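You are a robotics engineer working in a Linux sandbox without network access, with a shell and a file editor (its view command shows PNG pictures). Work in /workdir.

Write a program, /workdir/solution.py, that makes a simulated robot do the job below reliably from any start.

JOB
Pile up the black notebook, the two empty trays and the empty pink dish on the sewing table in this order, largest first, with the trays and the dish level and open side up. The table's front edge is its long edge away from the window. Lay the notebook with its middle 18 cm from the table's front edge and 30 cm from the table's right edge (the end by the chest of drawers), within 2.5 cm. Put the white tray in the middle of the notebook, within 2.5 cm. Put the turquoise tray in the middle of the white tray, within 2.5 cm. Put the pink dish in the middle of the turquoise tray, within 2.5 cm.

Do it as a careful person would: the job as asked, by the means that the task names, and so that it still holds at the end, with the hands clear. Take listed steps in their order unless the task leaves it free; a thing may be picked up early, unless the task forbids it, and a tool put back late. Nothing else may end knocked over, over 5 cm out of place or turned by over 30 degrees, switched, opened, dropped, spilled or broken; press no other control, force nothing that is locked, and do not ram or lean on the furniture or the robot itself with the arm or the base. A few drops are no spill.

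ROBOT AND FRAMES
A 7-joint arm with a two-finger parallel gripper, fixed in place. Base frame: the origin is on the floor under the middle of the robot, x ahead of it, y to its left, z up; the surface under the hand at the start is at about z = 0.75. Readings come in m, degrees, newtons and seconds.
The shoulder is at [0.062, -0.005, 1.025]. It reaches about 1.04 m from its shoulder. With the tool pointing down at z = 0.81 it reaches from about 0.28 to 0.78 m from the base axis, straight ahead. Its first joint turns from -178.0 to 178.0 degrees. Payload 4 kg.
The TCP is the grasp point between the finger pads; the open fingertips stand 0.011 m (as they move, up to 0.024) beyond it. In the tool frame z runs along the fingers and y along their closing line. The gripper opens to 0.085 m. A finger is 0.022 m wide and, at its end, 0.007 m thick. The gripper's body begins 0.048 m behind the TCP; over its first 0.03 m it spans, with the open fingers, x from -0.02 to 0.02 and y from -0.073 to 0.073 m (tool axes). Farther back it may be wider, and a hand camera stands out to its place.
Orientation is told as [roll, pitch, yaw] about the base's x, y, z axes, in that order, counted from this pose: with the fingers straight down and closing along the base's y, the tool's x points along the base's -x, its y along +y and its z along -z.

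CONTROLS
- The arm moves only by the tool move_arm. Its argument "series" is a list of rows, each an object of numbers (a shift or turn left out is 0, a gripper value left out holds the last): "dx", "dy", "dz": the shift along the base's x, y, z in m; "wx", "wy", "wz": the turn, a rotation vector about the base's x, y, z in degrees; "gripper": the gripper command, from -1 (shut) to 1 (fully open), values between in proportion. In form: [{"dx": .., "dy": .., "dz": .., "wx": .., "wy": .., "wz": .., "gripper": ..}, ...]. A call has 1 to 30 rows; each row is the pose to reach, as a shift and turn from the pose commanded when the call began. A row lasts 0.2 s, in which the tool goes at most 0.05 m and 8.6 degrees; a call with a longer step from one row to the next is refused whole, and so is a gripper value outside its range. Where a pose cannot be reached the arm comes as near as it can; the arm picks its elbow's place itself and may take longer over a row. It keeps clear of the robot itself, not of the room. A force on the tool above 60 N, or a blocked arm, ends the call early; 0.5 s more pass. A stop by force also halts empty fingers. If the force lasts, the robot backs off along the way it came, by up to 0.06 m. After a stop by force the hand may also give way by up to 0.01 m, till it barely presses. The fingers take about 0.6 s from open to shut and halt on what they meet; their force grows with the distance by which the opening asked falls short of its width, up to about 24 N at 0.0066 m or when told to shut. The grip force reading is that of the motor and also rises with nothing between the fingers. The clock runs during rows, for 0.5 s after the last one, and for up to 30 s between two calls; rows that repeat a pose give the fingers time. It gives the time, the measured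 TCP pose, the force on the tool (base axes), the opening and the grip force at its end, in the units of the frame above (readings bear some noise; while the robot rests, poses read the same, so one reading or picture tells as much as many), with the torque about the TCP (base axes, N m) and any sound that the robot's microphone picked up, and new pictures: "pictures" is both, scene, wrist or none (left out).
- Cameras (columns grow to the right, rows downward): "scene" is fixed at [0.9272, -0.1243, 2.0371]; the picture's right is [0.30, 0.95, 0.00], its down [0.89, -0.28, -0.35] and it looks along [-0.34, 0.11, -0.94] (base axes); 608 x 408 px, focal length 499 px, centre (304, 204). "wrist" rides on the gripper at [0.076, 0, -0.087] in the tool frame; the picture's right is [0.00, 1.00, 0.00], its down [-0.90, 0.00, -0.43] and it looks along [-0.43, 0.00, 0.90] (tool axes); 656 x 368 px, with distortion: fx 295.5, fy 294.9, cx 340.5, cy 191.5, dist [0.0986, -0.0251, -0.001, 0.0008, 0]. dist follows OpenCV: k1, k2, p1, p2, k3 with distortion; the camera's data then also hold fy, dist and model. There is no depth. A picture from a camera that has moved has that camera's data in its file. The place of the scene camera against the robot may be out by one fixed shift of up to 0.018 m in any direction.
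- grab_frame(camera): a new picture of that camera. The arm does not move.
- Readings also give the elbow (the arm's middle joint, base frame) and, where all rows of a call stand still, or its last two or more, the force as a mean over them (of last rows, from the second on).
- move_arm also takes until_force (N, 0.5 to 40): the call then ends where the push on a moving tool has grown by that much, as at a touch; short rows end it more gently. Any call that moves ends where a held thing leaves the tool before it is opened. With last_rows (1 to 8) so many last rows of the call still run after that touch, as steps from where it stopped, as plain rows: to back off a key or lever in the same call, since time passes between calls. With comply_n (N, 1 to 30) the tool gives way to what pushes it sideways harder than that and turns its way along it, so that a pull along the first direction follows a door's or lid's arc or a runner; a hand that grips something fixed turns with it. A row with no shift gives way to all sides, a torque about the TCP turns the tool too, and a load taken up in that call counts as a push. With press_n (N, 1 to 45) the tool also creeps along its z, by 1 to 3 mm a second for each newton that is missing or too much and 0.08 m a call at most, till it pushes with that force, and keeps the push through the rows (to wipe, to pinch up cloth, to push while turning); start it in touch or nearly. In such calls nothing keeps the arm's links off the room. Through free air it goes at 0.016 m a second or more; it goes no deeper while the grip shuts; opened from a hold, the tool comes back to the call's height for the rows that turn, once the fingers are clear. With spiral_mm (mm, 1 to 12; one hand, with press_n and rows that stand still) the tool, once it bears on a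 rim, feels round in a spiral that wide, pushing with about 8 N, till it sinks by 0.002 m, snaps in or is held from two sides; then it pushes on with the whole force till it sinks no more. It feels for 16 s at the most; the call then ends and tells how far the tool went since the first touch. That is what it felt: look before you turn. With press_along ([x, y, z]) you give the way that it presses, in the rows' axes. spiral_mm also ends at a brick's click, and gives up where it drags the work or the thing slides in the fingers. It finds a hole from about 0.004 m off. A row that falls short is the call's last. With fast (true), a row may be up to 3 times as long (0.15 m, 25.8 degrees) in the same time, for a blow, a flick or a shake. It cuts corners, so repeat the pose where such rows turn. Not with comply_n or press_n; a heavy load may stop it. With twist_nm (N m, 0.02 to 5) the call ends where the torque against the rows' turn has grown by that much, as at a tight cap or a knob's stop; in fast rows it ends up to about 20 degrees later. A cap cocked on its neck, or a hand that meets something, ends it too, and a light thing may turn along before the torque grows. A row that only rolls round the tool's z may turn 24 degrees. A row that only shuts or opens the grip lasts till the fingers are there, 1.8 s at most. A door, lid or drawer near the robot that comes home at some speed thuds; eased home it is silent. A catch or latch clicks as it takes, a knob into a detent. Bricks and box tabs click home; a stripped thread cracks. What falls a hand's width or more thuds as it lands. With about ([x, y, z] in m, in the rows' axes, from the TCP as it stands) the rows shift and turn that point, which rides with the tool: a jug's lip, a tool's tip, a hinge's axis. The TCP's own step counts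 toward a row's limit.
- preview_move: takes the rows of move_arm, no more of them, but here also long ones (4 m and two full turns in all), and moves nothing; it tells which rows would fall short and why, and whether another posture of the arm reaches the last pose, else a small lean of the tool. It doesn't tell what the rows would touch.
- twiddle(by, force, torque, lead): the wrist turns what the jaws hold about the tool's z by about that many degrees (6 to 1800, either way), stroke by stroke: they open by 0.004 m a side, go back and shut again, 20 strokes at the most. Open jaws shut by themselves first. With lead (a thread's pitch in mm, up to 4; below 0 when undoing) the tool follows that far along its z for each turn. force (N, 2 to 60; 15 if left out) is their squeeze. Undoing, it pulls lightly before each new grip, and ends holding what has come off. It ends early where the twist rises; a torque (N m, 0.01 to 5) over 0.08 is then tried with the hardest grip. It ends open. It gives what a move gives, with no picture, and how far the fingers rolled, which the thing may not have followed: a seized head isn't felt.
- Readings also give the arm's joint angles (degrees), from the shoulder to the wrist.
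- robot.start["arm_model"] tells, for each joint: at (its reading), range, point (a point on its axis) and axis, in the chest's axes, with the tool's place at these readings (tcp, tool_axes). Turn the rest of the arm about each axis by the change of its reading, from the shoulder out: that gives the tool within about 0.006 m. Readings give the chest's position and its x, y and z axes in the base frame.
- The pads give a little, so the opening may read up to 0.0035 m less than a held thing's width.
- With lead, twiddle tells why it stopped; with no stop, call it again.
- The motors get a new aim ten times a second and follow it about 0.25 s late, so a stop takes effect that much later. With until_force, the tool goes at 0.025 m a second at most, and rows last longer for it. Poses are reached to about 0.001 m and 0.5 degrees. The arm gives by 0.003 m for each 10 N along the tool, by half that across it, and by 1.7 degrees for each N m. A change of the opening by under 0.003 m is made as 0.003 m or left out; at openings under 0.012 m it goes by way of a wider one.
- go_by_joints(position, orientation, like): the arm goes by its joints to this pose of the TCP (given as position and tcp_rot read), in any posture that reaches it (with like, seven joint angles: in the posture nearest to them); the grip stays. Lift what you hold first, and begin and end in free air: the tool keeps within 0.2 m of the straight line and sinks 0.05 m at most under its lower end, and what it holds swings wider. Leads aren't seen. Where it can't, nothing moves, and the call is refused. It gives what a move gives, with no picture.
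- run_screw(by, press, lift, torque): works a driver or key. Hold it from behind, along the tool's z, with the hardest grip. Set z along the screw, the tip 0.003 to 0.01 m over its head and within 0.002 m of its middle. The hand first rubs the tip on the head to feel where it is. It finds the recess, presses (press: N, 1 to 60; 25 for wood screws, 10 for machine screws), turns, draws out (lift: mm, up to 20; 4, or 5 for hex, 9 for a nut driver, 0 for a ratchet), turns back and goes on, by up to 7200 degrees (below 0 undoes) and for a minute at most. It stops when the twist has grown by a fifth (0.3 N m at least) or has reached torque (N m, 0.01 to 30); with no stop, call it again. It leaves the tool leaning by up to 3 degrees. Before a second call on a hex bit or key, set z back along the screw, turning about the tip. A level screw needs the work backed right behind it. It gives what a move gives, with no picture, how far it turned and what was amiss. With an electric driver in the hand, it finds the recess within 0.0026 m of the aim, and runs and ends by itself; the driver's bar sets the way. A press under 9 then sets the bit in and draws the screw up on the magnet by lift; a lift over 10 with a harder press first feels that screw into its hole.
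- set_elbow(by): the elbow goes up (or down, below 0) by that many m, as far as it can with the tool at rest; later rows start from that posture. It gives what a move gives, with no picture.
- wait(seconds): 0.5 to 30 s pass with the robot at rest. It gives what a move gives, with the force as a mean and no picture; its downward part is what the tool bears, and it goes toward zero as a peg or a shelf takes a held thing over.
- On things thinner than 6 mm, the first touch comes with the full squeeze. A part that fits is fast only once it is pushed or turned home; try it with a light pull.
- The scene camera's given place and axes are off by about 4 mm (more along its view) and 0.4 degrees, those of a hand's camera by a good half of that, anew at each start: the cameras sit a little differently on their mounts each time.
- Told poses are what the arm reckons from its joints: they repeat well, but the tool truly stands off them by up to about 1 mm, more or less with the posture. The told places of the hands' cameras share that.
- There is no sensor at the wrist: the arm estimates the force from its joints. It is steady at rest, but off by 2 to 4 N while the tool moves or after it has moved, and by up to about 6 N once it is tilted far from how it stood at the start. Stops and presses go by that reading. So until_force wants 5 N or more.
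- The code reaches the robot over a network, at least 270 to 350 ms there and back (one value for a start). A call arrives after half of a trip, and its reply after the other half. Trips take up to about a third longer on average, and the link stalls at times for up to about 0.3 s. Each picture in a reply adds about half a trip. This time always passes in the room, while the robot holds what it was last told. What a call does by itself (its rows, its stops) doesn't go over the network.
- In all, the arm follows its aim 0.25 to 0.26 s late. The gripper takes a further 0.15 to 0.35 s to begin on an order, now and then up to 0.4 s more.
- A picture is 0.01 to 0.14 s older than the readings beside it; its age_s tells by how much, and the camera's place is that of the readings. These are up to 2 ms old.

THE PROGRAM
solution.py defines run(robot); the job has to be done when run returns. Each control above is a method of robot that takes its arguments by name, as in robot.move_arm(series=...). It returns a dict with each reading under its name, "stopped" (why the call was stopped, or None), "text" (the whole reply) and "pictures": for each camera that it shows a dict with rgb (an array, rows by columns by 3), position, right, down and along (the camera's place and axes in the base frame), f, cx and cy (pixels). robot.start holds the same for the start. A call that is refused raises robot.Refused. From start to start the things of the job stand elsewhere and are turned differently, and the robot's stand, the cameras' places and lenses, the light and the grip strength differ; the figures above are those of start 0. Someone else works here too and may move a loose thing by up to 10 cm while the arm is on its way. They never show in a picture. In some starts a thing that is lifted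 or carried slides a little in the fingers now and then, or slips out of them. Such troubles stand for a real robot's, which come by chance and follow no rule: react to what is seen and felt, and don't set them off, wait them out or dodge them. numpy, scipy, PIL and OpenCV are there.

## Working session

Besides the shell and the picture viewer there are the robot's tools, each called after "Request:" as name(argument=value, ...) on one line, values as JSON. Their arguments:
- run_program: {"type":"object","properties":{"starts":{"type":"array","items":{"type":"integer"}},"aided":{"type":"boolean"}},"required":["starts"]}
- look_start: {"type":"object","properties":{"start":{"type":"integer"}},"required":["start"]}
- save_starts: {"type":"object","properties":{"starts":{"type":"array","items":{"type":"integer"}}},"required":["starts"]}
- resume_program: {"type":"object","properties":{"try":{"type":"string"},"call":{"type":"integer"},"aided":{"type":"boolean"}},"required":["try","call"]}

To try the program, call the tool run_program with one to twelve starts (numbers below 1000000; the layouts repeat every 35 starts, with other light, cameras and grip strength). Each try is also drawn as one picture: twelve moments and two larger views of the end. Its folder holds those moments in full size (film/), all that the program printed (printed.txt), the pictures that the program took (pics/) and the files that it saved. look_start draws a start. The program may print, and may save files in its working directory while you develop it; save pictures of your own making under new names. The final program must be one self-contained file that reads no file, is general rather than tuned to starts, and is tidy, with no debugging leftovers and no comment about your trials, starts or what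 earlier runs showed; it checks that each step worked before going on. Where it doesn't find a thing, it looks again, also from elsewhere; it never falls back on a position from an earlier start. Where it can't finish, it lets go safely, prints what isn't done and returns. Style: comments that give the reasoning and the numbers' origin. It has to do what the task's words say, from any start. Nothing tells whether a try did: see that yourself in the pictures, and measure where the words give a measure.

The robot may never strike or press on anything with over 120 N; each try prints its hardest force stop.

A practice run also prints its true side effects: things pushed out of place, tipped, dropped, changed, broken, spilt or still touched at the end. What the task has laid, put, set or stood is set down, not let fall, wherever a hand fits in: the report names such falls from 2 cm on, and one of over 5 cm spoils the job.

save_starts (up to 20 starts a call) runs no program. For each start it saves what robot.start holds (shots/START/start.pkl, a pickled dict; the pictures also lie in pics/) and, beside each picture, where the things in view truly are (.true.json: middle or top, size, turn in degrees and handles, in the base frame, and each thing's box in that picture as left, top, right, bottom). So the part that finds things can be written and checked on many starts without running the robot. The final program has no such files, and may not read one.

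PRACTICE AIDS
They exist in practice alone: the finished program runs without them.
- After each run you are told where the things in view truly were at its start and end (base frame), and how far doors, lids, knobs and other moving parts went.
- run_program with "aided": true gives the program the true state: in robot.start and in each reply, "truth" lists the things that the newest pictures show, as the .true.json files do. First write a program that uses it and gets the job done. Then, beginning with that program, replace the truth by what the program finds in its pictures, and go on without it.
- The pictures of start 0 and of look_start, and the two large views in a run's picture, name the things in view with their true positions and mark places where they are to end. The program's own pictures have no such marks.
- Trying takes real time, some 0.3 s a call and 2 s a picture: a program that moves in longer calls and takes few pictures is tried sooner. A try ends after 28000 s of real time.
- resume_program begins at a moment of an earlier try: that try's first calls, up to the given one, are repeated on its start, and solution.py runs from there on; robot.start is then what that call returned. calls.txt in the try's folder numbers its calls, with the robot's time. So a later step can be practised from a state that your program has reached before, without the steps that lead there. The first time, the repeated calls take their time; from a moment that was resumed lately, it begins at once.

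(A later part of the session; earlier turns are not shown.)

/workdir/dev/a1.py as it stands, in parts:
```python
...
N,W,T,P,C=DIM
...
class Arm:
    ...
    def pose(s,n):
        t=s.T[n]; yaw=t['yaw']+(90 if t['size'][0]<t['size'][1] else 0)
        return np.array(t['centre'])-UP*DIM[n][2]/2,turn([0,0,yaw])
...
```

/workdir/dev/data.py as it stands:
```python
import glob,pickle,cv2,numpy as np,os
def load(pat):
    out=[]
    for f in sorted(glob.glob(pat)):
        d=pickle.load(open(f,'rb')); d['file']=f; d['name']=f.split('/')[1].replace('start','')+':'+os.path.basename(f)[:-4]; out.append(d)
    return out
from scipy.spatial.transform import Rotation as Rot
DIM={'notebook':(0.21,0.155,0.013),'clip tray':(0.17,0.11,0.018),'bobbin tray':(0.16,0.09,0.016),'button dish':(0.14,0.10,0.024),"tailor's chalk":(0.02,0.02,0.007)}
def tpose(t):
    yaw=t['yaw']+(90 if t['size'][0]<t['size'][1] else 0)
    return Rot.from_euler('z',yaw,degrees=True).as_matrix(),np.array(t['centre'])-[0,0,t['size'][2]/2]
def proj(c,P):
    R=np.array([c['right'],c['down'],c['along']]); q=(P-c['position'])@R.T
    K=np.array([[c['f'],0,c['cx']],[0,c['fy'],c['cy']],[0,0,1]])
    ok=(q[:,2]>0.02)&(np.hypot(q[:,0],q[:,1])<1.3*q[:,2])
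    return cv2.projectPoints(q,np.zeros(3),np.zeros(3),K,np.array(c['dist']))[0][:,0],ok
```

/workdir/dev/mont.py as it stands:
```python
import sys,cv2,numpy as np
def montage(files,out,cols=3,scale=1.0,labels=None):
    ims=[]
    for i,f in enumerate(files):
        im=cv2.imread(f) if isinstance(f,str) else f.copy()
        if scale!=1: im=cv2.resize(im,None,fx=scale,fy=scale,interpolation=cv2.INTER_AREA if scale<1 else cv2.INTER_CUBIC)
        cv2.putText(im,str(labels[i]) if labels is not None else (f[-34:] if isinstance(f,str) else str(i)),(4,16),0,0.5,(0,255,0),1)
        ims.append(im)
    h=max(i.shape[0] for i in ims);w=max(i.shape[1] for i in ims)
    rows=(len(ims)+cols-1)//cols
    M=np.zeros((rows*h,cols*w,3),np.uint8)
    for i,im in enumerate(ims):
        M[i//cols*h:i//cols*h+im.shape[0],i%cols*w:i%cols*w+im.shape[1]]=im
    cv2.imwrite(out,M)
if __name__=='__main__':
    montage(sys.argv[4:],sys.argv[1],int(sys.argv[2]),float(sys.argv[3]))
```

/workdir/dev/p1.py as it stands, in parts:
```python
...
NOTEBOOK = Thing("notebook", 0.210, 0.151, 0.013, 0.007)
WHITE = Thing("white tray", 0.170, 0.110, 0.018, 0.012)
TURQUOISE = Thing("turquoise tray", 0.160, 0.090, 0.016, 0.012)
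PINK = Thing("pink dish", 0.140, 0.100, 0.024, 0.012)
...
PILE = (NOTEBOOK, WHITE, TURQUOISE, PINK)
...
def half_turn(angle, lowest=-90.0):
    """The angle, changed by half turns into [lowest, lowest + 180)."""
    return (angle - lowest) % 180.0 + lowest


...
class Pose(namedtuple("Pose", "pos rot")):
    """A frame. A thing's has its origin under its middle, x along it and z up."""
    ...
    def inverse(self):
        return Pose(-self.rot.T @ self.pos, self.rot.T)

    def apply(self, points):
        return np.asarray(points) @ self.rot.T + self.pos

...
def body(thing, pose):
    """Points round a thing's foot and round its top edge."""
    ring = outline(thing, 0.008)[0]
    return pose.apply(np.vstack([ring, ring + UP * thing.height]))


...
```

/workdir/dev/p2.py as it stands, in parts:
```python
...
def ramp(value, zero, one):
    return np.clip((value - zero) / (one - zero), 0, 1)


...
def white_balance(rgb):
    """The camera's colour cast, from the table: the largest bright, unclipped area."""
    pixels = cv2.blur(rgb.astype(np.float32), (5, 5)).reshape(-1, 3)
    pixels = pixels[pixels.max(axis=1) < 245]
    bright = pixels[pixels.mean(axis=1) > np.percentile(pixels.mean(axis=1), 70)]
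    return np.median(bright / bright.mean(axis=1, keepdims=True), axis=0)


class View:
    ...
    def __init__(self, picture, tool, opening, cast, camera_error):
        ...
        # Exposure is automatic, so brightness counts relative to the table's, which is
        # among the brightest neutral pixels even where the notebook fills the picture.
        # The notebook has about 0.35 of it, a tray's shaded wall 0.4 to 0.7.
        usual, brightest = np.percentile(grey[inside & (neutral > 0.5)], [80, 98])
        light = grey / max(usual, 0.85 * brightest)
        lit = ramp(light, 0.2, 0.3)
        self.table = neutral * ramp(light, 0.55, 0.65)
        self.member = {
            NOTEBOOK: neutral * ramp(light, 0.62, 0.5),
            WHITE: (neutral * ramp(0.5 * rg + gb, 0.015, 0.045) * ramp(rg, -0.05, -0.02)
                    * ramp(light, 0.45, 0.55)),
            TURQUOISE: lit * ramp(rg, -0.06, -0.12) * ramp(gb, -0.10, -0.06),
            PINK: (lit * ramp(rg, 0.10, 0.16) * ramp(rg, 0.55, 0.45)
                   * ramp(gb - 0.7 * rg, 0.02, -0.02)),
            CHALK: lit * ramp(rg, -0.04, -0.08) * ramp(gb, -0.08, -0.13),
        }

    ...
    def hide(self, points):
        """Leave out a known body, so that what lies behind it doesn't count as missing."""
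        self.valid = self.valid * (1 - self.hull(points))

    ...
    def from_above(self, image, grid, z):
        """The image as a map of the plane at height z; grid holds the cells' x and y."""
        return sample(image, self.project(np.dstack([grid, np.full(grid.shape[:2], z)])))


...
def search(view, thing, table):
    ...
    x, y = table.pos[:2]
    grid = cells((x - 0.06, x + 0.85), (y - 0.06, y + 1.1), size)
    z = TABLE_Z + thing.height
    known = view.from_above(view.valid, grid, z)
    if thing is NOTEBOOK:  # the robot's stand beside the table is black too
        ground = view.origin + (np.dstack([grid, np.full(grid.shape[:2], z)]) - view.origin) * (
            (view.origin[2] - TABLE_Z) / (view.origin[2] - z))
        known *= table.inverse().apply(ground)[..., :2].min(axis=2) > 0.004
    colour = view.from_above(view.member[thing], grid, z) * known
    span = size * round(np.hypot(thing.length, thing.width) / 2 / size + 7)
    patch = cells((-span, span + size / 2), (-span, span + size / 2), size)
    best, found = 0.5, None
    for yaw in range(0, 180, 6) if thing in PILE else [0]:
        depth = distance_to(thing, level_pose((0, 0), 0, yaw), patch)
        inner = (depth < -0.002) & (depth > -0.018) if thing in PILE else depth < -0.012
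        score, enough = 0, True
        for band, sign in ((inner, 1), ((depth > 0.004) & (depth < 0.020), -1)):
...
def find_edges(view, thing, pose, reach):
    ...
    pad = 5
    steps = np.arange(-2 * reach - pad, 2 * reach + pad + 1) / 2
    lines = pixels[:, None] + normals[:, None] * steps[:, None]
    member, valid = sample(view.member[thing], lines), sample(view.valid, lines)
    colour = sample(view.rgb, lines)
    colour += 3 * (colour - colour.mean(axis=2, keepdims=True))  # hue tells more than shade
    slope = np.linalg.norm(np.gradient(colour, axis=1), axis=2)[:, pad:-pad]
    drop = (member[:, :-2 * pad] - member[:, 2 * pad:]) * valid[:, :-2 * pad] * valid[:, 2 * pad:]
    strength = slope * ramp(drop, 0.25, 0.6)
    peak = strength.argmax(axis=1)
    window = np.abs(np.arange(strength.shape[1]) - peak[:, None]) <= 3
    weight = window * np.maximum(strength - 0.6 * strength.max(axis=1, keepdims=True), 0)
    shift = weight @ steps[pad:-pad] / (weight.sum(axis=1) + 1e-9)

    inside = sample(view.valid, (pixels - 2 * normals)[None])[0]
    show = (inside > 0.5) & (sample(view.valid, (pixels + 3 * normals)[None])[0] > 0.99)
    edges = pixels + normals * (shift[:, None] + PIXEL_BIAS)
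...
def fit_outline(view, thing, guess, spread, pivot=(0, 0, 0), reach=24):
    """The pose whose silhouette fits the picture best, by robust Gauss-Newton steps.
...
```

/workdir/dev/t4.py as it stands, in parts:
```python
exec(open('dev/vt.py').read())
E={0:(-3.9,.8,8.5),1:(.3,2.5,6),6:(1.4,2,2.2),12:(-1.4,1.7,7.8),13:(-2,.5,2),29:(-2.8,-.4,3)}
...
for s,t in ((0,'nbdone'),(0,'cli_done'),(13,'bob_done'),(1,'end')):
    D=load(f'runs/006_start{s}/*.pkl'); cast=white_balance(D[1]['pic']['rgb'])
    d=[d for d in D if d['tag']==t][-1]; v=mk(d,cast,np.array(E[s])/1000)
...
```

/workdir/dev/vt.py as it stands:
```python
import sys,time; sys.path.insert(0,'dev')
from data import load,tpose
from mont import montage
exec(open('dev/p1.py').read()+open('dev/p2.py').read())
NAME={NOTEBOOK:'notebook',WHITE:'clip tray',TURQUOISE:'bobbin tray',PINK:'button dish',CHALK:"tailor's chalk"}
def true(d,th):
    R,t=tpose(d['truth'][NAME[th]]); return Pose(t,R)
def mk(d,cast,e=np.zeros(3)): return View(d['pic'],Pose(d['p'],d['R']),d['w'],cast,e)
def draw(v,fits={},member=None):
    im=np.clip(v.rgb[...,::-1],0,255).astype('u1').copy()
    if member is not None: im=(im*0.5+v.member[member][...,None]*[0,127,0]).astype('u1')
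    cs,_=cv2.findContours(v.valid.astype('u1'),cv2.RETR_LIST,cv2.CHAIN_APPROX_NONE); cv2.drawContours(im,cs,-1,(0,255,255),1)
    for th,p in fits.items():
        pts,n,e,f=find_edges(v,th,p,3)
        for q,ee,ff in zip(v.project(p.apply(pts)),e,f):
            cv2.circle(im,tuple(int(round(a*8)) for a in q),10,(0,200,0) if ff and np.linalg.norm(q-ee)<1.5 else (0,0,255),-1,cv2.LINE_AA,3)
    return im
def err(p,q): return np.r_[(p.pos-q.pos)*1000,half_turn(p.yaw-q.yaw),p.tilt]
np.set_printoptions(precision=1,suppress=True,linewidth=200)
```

View /workdir/dev/m1.png

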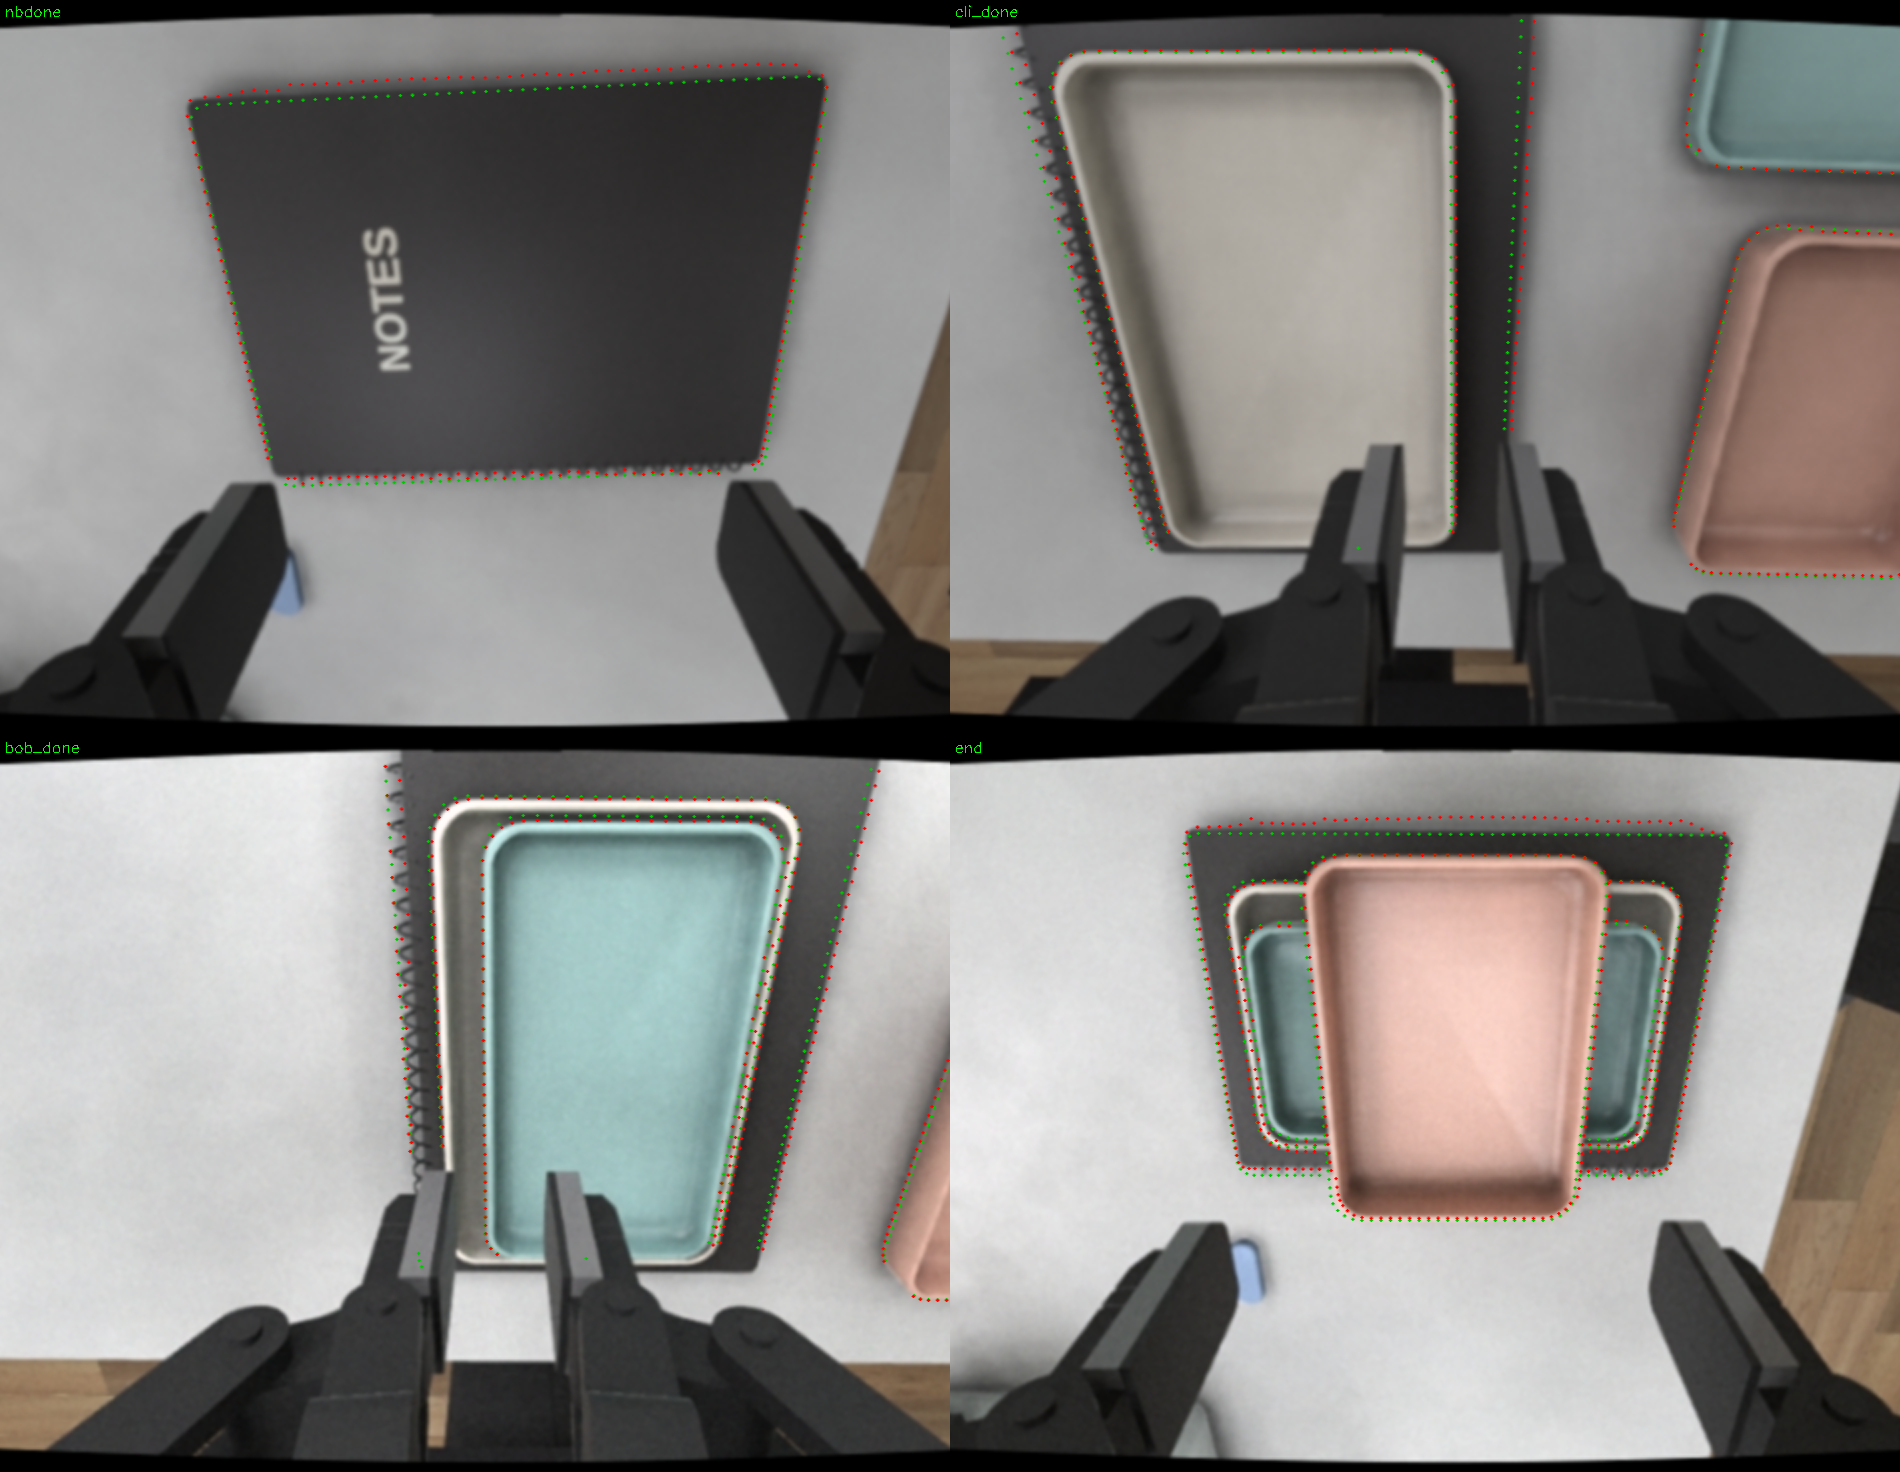

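```bash
cd /workdir; python3 - <<'E'
s=open('dev/p2.py').read()
s=s.replace("NOTEBOOK: neutral * ramp(light, 0.62, 0.5),","NOTEBOOK: neutral * ramp(light, 0.85, 0.25),")
s=s.replace("strength = slope * ramp(drop, 0.25, 0.6)","strength = slope * (ramp(drop, 0.05, 0.3) if thing is NOTEBOOK else ramp(drop, 0.25, 0.6))")
s=s.replace("colour = view.from_above(view.member[thing], grid, z) * known","colour = ramp(view.from_above(view.member[thing], grid, z), 0.4, 0.6) * known")
open('dev/p2.py','w').write(s)
E
cat > dev/t5.py <<'E'
exec(open('dev/vt.py').read())
E={0:(-3.9,.8,8.5),1:(.3,2.5,6),6:(1.4,2,2.2),12:(-1.4,1.7,7.8),13:(-2,.5,2),29:(-2.8,-.4,3)}
FLATZ=(.02,.02,.001,.2,.2,10)
for s in (0,1,6,12,13,29):
    D=load(f'runs/006_start{s}/*.pkl'); cast=white_balance(D[1]['pic']['rgb']); e=np.array(E[s])/1000
    print('start',s)
    for d in D:
        tag=d['tag']; tool=Pose(d['p'],d['R'])
        if tag in('nb95','nb80','drag','nbdone') and s in(0,13):
            v=mk(d,cast,e); f=fit_outline(v,NOTEBOOK,true(d,NOTEBOOK),FLATZ,reach=40); print('  ',tag,err(f.pose,true(d,NOTEBOOK)),'%.2f %.2f %.1f'%(f.seen,f.match,f.slack*1000))
        if '_' not in tag: continue
        th={'cli':WHITE,'bob':TURQUOISE,'but':PINK}[tag[:3]]; st=tag[4:]
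        if st=='shut': held=tool.inverse()@true(d,th); held=Pose(held.pos,np.round(held.rot)) if th is not WHITE or s==1 else held
        if st in('held','hover','hover2','down'):
            v=mk(d,cast,e); g=tool@held; piv=g.inverse().apply(tool.apply([0,0,0.02]))
            f=fit_outline(v,th,g,(.005,.005,.005,5,5,3),piv,reach=40)
            t=d['truth'][NAME[th]]; mid=f.pose.apply([0,0,th.height/2])
            line='  %-10s err %s tilt %.1f/%.1f yaw %.1f seen %.2f m %.2f sl %.1f'%(tag,tool.rot.T@(mid-t['centre'])*1000,f.pose.tilt,t['tilt'],half_turn(f.pose.yaw-true(d,th).yaw),f.seen,f.match,f.slack*1000)
            held=tool.inverse()@f.pose
            if st in('hover','hover2'):
                v.hide(body(th,f.pose)); b=PILE[PILE.index(th)-1]
                fb=fit_outline(v,b,true(d,b),FLATZ); line+=' | base %s %.2f %.2f %.1f'%(tool.rot.T@(fb.pose.pos-true(d,b).pos)*1000,fb.seen,fb.match,fb.slack*1000)
            if st!='hover2' or th is TURQUOISE: print(line)
E
python3 dev/t5.py
```

```text
start 0
   nb95 [ 1.3 -2.2  0.  -0.   0.1] 1.00 0.94 0.2
   nb80 [ 0.7 -1.5 -0.4 -0.   0. ] 0.74 0.84 0.3
   drag [ 0.6 -1.3 -0.6 -0.   0. ] 0.36 1.00 0.4
   drag [ 0.6 -1.4 -0.3 -0.1  0. ] 0.38 0.99 0.4
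   drag [ 0.6 -1.1 -0.7 -0.5  0. ] 0.39 1.00 0.4
   nbdone [ 1.1 -1.7 -0.2 -0.5  0. ] 0.97 0.92 0.2
  cli_held   err [-0.5 -0.5  0.4] tilt 1.0/0.0 yaw -0.5 seen 0.31 m 1.00 sl 0.8
  cli_hover  err [-0.3  1.  -0. ] tilt 1.3/1.0 yaw -0.2 seen 0.29 m 0.93 sl 0.8 | base [-0.   2.7  0. ] 0.13 1.00 20.0
  cli_down   err [-0.5  1.4 -0.2] tilt 0.6/0.0 yaw 0.1 seen 0.26 m 0.97 sl 0.9
  bob_held   err [-1.1 -0.5  0.7] tilt 0.3/0.0 yaw -0.4 seen 0.54 m 1.00 sl 0.3
  bob_hover  err [0.3 0.6 0.4] tilt 0.5/1.0 yaw -0.3 seen 0.55 m 1.00 sl 0.3 | base [-0.3  0.5 -0. ] 0.17 1.00 0.5
  bob_hover2 err [-0.6  0.9  0.8] tilt 0.2/1.0 yaw -0.3 seen 0.55 m 1.00 sl 0.3 | base [-0.   0.6 -0. ] 0.19 1.00 0.4
  bob_down   err [0.  1.3 0.8] tilt 0.2/0.0 yaw -0.1 seen 0.46 m 0.96 sl 0.4
  but_held   err [0.  0.8 0.6] tilt 0.2/0.0 yaw -0.1 seen 0.41 m 1.00 sl 0.4
  but_hover  err [ 0.2 -0.2  1.4] tilt 0.2/0.0 yaw 0.0 seen 0.45 m 1.00 sl 0.4 | base [-1.  -1.5  0. ] 0.17 1.00 1.1
  but_down   err [ 0.1  0.2 -0. ] tilt 0.9/0.0 yaw 0.1 seen 0.45 m 0.98 sl 0.4
start 1
  cli_held   err [-0.8  1.3  0.7] tilt 1.2/0.0 yaw -0.2 seen 0.38 m 0.96 sl 0.5
  cli_hover  err [-0.2  0.2 -0.1] tilt 1.1/0.0 yaw 0.0 seen 0.38 m 0.88 sl 0.5 | base [-0.   2.3 -0. ] 0.14 1.00 20.0
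  cli_down   err [-1.   0.1 -0.8] tilt 1.0/0.0 yaw 0.1 seen 0.38 m 0.92 sl 0.5
  bob_held   err [ -1.9   0.3 -42.5] tilt 0.5/0.0 yaw 0.4 seen 0.57 m 0.33 sl 0.5
  bob_hover  err [ -1.1   2.  -17.8] tilt 20.2/0.0 yaw 0.5 seen 0.65 m 0.91 sl 0.4 | base [0. 0. 0.] 0.00 0.00 inf
  bob_held   err [-0.5  1.4  0.6] tilt 0.8/0.0 yaw 0.3 seen 0.57 m 0.99 sl 0.4
  bob_hover  err [-0.1  0.5  0.7] tilt 0.5/1.0 yaw 0.1 seen 0.57 m 1.00 sl 0.3 | base [-0.9 -0.1  0. ] 0.33 1.00 0.3
  bob_hover2 err [-0.5 -0.2  1.4] tilt 0.6/1.0 yaw 0.1 seen 0.57 m 1.00 sl 0.3 | base [-0.9 -0.4  0.1] 0.34 1.00 0.2
  bob_down   err [-0.2  0.7  1.2] tilt 0.8/1.0 yaw 0.2 seen 0.53 m 0.97 sl 0.3
  but_held   err [ 0.9 -0.1  0.3] tilt 0.4/0.0 yaw -0.0 seen 0.47 m 1.00 sl 0.3
  but_hover  err [ 0.3  1.2 -0.2] tilt 2.2/1.0 yaw 0.4 seen 0.57 m 0.97 sl 0.3 | base [-1.4  0.8  0. ] 0.16 0.89 1.3
  but_down   err [ 0.7  1.1 -0.1] tilt 1.2/0.0 yaw 0.3 seen 0.55 m 0.98 sl 0.3
start 6
  cli_held   err [ -4.4   5.1 -46. ] tilt 3.2/0.0 yaw 0.0 seen 0.53 m 0.36 sl 1.5
  cli_hover  err [-302.6  -92.8  -31.9] tilt 3.3/0.0 yaw -89.8 seen 0.00 m 0.00 sl inf | base [ 0.   3.  -0.5] 0.13 0.96 20.0
  cli_held   err [0.2 2.1 1.1] tilt 2.0/0.0 yaw 0.5 seen 0.49 m 0.92 sl 0.5
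  cli_hover  err [-0.9  0.4 -0.3] tilt 1.8/1.0 yaw 0.3 seen 0.48 m 0.94 sl 0.5 | base [-1.8  1.9 -0.2] 0.37 0.91 0.3
  cli_down   err [-0.4  0.4 -0.5] tilt 1.0/0.0 yaw 0.3 seen 0.46 m 0.92 sl 0.5
  bob_held   err [-1.4  2.4  0.5] tilt 2.6/0.0 yaw -0.1 seen 0.58 m 0.96 sl 0.4
  bob_hover  err [-1.8  1.1  1.1] tilt 3.4/4.0 yaw -0.2 seen 0.61 m 1.00 sl 0.3 | base [-1.3  0.   0.1] 0.34 0.98 0.3
  bob_hover2 err [-1.1  1.2  0.5] tilt 3.1/4.0 yaw -0.2 seen 0.62 m 1.00 sl 0.3 | base [-1.3 -0.1  0.1] 0.35 0.96 0.3
  bob_down   err [-1.1  0.8  0.2] tilt 0.3/0.0 yaw -0.2 seen 0.53 m 1.00 sl 0.3
  but_held   err [-1.   0.2  0.6] tilt 0.8/0.0 yaw 0.1 seen 0.46 m 0.92 sl 0.5
  but_hover  err [-0.4  0.9  0.8] tilt 0.8/0.0 yaw -0.4 seen 0.54 m 0.98 sl 0.3 | base [-1.2  0.7 -0. ] 0.17 0.71 1.1
  but_down   err [0.1 1.6 0.4] tilt 0.6/0.0 yaw -0.3 seen 0.54 m 0.98 sl 0.3
start 12
  cli_held   err [ 1.2  0.6 -1. ] tilt 0.8/0.0 yaw 0.1 seen 0.29 m 0.95 sl 0.8
  cli_hover  err [ 0.5  0.4 -1.6] tilt 0.9/0.0 yaw 0.0 seen 0.29 m 1.00 sl 0.7 | base [ 1.2  0.  -0. ] 0.32 0.96 0.3
  cli_down   err [ 1.   0.2 -1.6] tilt 0.5/0.0 yaw -0.1 seen 0.27 m 0.78 sl 1.0
  bob_held   err [-1.1 -0.4  0.3] tilt 0.7/0.0 yaw -0.1 seen 0.57 m 1.00 sl 0.3
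  bob_hover  err [-0.1  0.2  0.7] tilt 0.1/1.0 yaw 0.5 seen 0.57 m 1.00 sl 0.3 | base [-0.5  1.3 -0. ] 0.35 1.00 0.3
  bob_hover2 err [0.2 0.3 0.8] tilt 0.5/1.0 yaw 0.5 seen 0.57 m 1.00 sl 0.3 | base [-0.5  1.3  0. ] 0.34 1.00 0.3
  bob_down   err [ 0.5 -0.1  0.6] tilt 0.9/0.0 yaw 0.6 seen 0.54 m 0.98 sl 0.3
  but_held   err [0.7 0.1 0. ] tilt 0.4/0.0 yaw -0.1 seen 0.46 m 0.96 sl 0.4
  but_hover  err [ 0.5 -0.9 -0.9] tilt 1.2/0.0 yaw -0.1 seen 0.48 m 0.98 sl 0.3 | base [-1.7 -0.6  0. ] 0.17 0.85 1.3
  but_down   err [ 0.5 -0.5 -1.7] tilt 1.6/0.0 yaw -0.2 seen 0.47 m 1.00 sl 0.4
start 13
   nb95 [ 0.2 -2.1 -0.3 -0.1  0. ] 1.00 0.93 0.2
   nb80 [-0.2 -1.4 -1.  -0.1  0. ] 0.71 0.81 0.3
   drag [-0.3 -0.9 -1.3 -0.1  0. ] 0.42 1.00 0.4
   drag [ 0.5 -1.9 -1.2  0.1  0. ] 0.44 1.00 0.4
   drag [ 0.4 -1.3 -1.3  0.   0. ] 0.45 0.99 0.4
   nbdone [ 0.6 -2.  -0.6 -0.   0. ] 0.95 0.95 0.2
  cli_held   err [-0.8  0.4 -6. ] tilt 8.7/0.0 yaw -0.7 seen 0.40 m 0.93 sl 0.9
  cli_hover  err [-0.7  1.4 -6.1] tilt 8.4/1.0 yaw -0.3 seen 0.37 m 1.00 sl 0.8 | base [0. 3. 0.] 0.14 1.00 20.0
  cli_down   err [-1.1  2.2 -6.8] tilt 7.8/0.0 yaw -0.0 seen 0.33 m 0.89 sl 0.9
  bob_held   err [-0.4  0.   0.9] tilt 0.6/0.0 yaw 0.1 seen 0.57 m 1.00 sl 0.2
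  bob_hover  err [-1.3  0.9  1. ] tilt 0.3/0.0 yaw -0.4 seen 0.62 m 1.00 sl 0.2 | base [-1.   0.4  0.1] 0.34 1.00 0.3
  bob_hover2 err [-1.4  0.6  1.8] tilt 0.3/1.0 yaw 0.1 seen 0.62 m 1.00 sl 0.2 | base [-1.   0.4  0. ] 0.34 0.98 0.3
  bob_down   err [-0.7  0.5  1.1] tilt 0.0/0.0 yaw 0.1 seen 0.53 m 0.97 sl 0.3
  but_held   err [-0.9  1.2  1.1] tilt 0.3/0.0 yaw -0.3 seen 0.46 m 0.98 sl 0.4
  but_hover  err [0.3 0.2 1. ] tilt 0.5/0.0 yaw -0.1 seen 0.54 m 0.97 sl 0.2 | base [-0.8  0.4 -0. ] 0.17 1.00 1.1
  but_down   err [-0.1  0.3  1. ] tilt 0.1/0.0 yaw -0.1 seen 0.54 m 0.95 sl 0.2
start 29
  cli_held   err [-0.8  2.1 -0.3] tilt 0.1/0.0 yaw 0.2 seen 0.30 m 1.00 sl 0.4
  cli_hover  err [0.8 0.  0.1] tilt 0.5/1.0 yaw 0.4 seen 0.29 m 1.00 sl 0.4 | base [ 3.5 -0.3  0.6] 0.34 1.00 0.3
  cli_down   err [ 0.8 -0.3  2.2] tilt 1.0/0.0 yaw 0.4 seen 0.29 m 1.00 sl 0.3
  bob_held   err [0.2 0.1 1.1] tilt 0.9/0.0 yaw -0.0 seen 0.61 m 1.00 sl 0.3
  bob_hover  err [-1.   0.9  0.9] tilt 0.3/1.0 yaw -0.2 seen 0.58 m 1.00 sl 0.3 | base [-1.3  1.   0. ] 0.33 1.00 0.3
  bob_hover2 err [-1.4  0.9  1.4] tilt 0.3/1.0 yaw -0.2 seen 0.60 m 1.00 sl 0.3 | base [-1.3  0.9  0. ] 0.33 1.00 0.3
  bob_down   err [0.7 1.4 0.5] tilt 0.1/0.0 yaw -0.4 seen 0.54 m 0.89 sl 0.4
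  but_held   err [-0.9  1.   0.2] tilt 0.3/0.0 yaw 0.0 seen 0.52 m 0.97 sl 0.2
  but_hover  err [ 1.3 -0.6  0.5] tilt 0.3/0.0 yaw -0.6 seen 0.52 m 1.00 sl 0.2 | base [-0.1 -0.2 -0. ] 0.18 0.95 0.9
  but_down   err [0.8 0.1 0.6] tilt 0.2/0.0 yaw -0.6 seen 0.52 m 1.00 sl 0.2
```

```bash
cd /workdir; python3 - <<'E'
import pickle,glob,numpy as np
P=[]
for s in range(40):
    d=pickle.load(open(f'shots/{s}/start.pkl','rb')); P.append(list(d['position'])+list(d['tcp_rot'])+list(d['joint angles']))
P=np.array(P); print(P.min(0)); print(P.max(0)); print(d.keys()); print(d['arm_model'])
E
head -c 1500 runs/006_start0/calls.txt; ls runs/006_start0/pics | head -5
```

```text
[ 2.921e-01 -4.340e-01  9.505e-01 -1.000e-01 -1.000e-01 -3.000e-01
 -5.260e+01  1.220e+01 -8.810e+01  7.200e+01 -2.390e+01  5.840e+01
 -1.602e+02]
[5.4370e-01 3.1590e-01 1.0602e+00 1.0000e-01 1.0000e-01 4.0000e-01
 4.8800e+01 4.9800e+01 4.7900e+01 1.0330e+02 4.9800e+01 8.9400e+01
 1.5460e+02]
dict_keys(['stopped', 'text', 't', 'position', 'tcp_rot', 'wrist_force', 'wrist_torque', 'gripper_width', 'finger_force', 'joint angles', 'elbow', 'chest position', 'chest axes', 'pictures', 'arm_model'])
{'at': [21.54, 26.58, -17.25, 71.99, 7.68, 82.55, 141.78], 'range': [[-175.0, 175.0], [-126.0, 126.0], [-175.0, 175.0], [2.0, 145.0], [-175.0, 175.0], [-117.0, 117.0], [-175.0, 175.0]], 'point': [[0.06, 0.0, -0.1284], [0.062, -0.005, 0.0], [0.1519, 0.0236, 0.1881], [0.2356, 0.0632, 0.3771], [0.3945, 0.1957, 0.3509], [0.4771, 0.2606, 0.3372], [0.4769, 0.2607, 0.1697]], 'axis': [[0.0, 0.0, 1.0], [-0.3671, 0.9302, 0.0], [-0.4162, -0.1643, -0.8943], [-0.5973, 0.7909, 0.1327], [-0.7806, -0.6113, 0.1299], [-0.6165, 0.7873, 0.0002], [0.0003, 0.0, 1.0]], 'slides': [False, False, False, False, False, False, False], 'tcp': [0.4769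, 0.2607, 0.0277], 'tool_axes': [[-1.0, 0.0028, 0.0003], [0.0028, 1.0, 0.0], [-0.0003, 0.0, -1.0]]}
1 1.9 s move_arm
2 15.7 s go_by_joints
3 16.1 s grab_frame
4 16.6 s grab_frame
5 19.3 s move_arm
6 19.7 s grab_frame
7 20.2 s grab_frame
8 23.5 s move_arm
9 23.9 s grab_frame
10 24.4 s grab_frame
11 28.5 s move_arm
12 30.4 s move_arm
13 30.8 s grab_frame
14 31.3 s grab_frame
15 33.0 s move_arm
16 33.4 s grab_frame
17 34.0 s grab_frame
18 35.5 s move_arm
19 35.9 s grab_frame
20 36.4 s grab_frame
21 37.8 s move_arm
22 39.8 s move_arm
23 41.2 s move_arm
24 42.3 s move_arm
25 42.6 s grab_frame
26 43.2 s grab_frame
27 45.9 s move_arm
28 46.4 s grab_frame
29 46.9 s grab_frame
30 48.3 s move_arm
31 48.7 s grab_frame
32 49.3 s grab_frame
33 52.0 s move_arm
34 52.4 s grab_frame
35 52.9 s grab_frame
36 54.2 s move_arm
37 56.9 s move_arm
38 57.3 s grab_frame
39 57.8 s grab_frame
40 59.3 s move_arm
41 59.7 s grab_frame
42 60.3 s grab_frame
43 62.9 s move_arm
44 63.2 s grab_frame
45 63.8 s grab_frame
46 65.6 s move_arm
47 65.9 s grab_frame
48 66.5 s grab_frame
49 68.3 s move_arm
50 68.7 s grab_frame
51 69.3 s grab_frame
52 71.5 s move_arm
53 72.0 s grab_frame
54 72.5 s grab_frame
55 77.3 s move_arm
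56 77.7 s grab_frame
57 78.3 s grab_frame
58 79.6 s move_arm
59 80.0 s grab_frame
60 80.5 s grab_frame
61 83.3 s move_arm
62 83.8 s grab_frame
63 84.3 s grab_frame
64 85.9 s move_arm
65 87.6 s move_arm
66 88.0 s grab_frame
67 88.5 s grab_frame
68 90.4 s move_arm
69 90.7 s grab_frame
70 91.3 s grab_frame
71 92.5 s move_arm
72 97.0 s move_arm
73 97.3 s grab_frame
74 97.9 s grab_frame
75 99.3 s mo000_scene.json
000_scene.png
000_wrist.json
000_wrist.png
004_wrist.json
```

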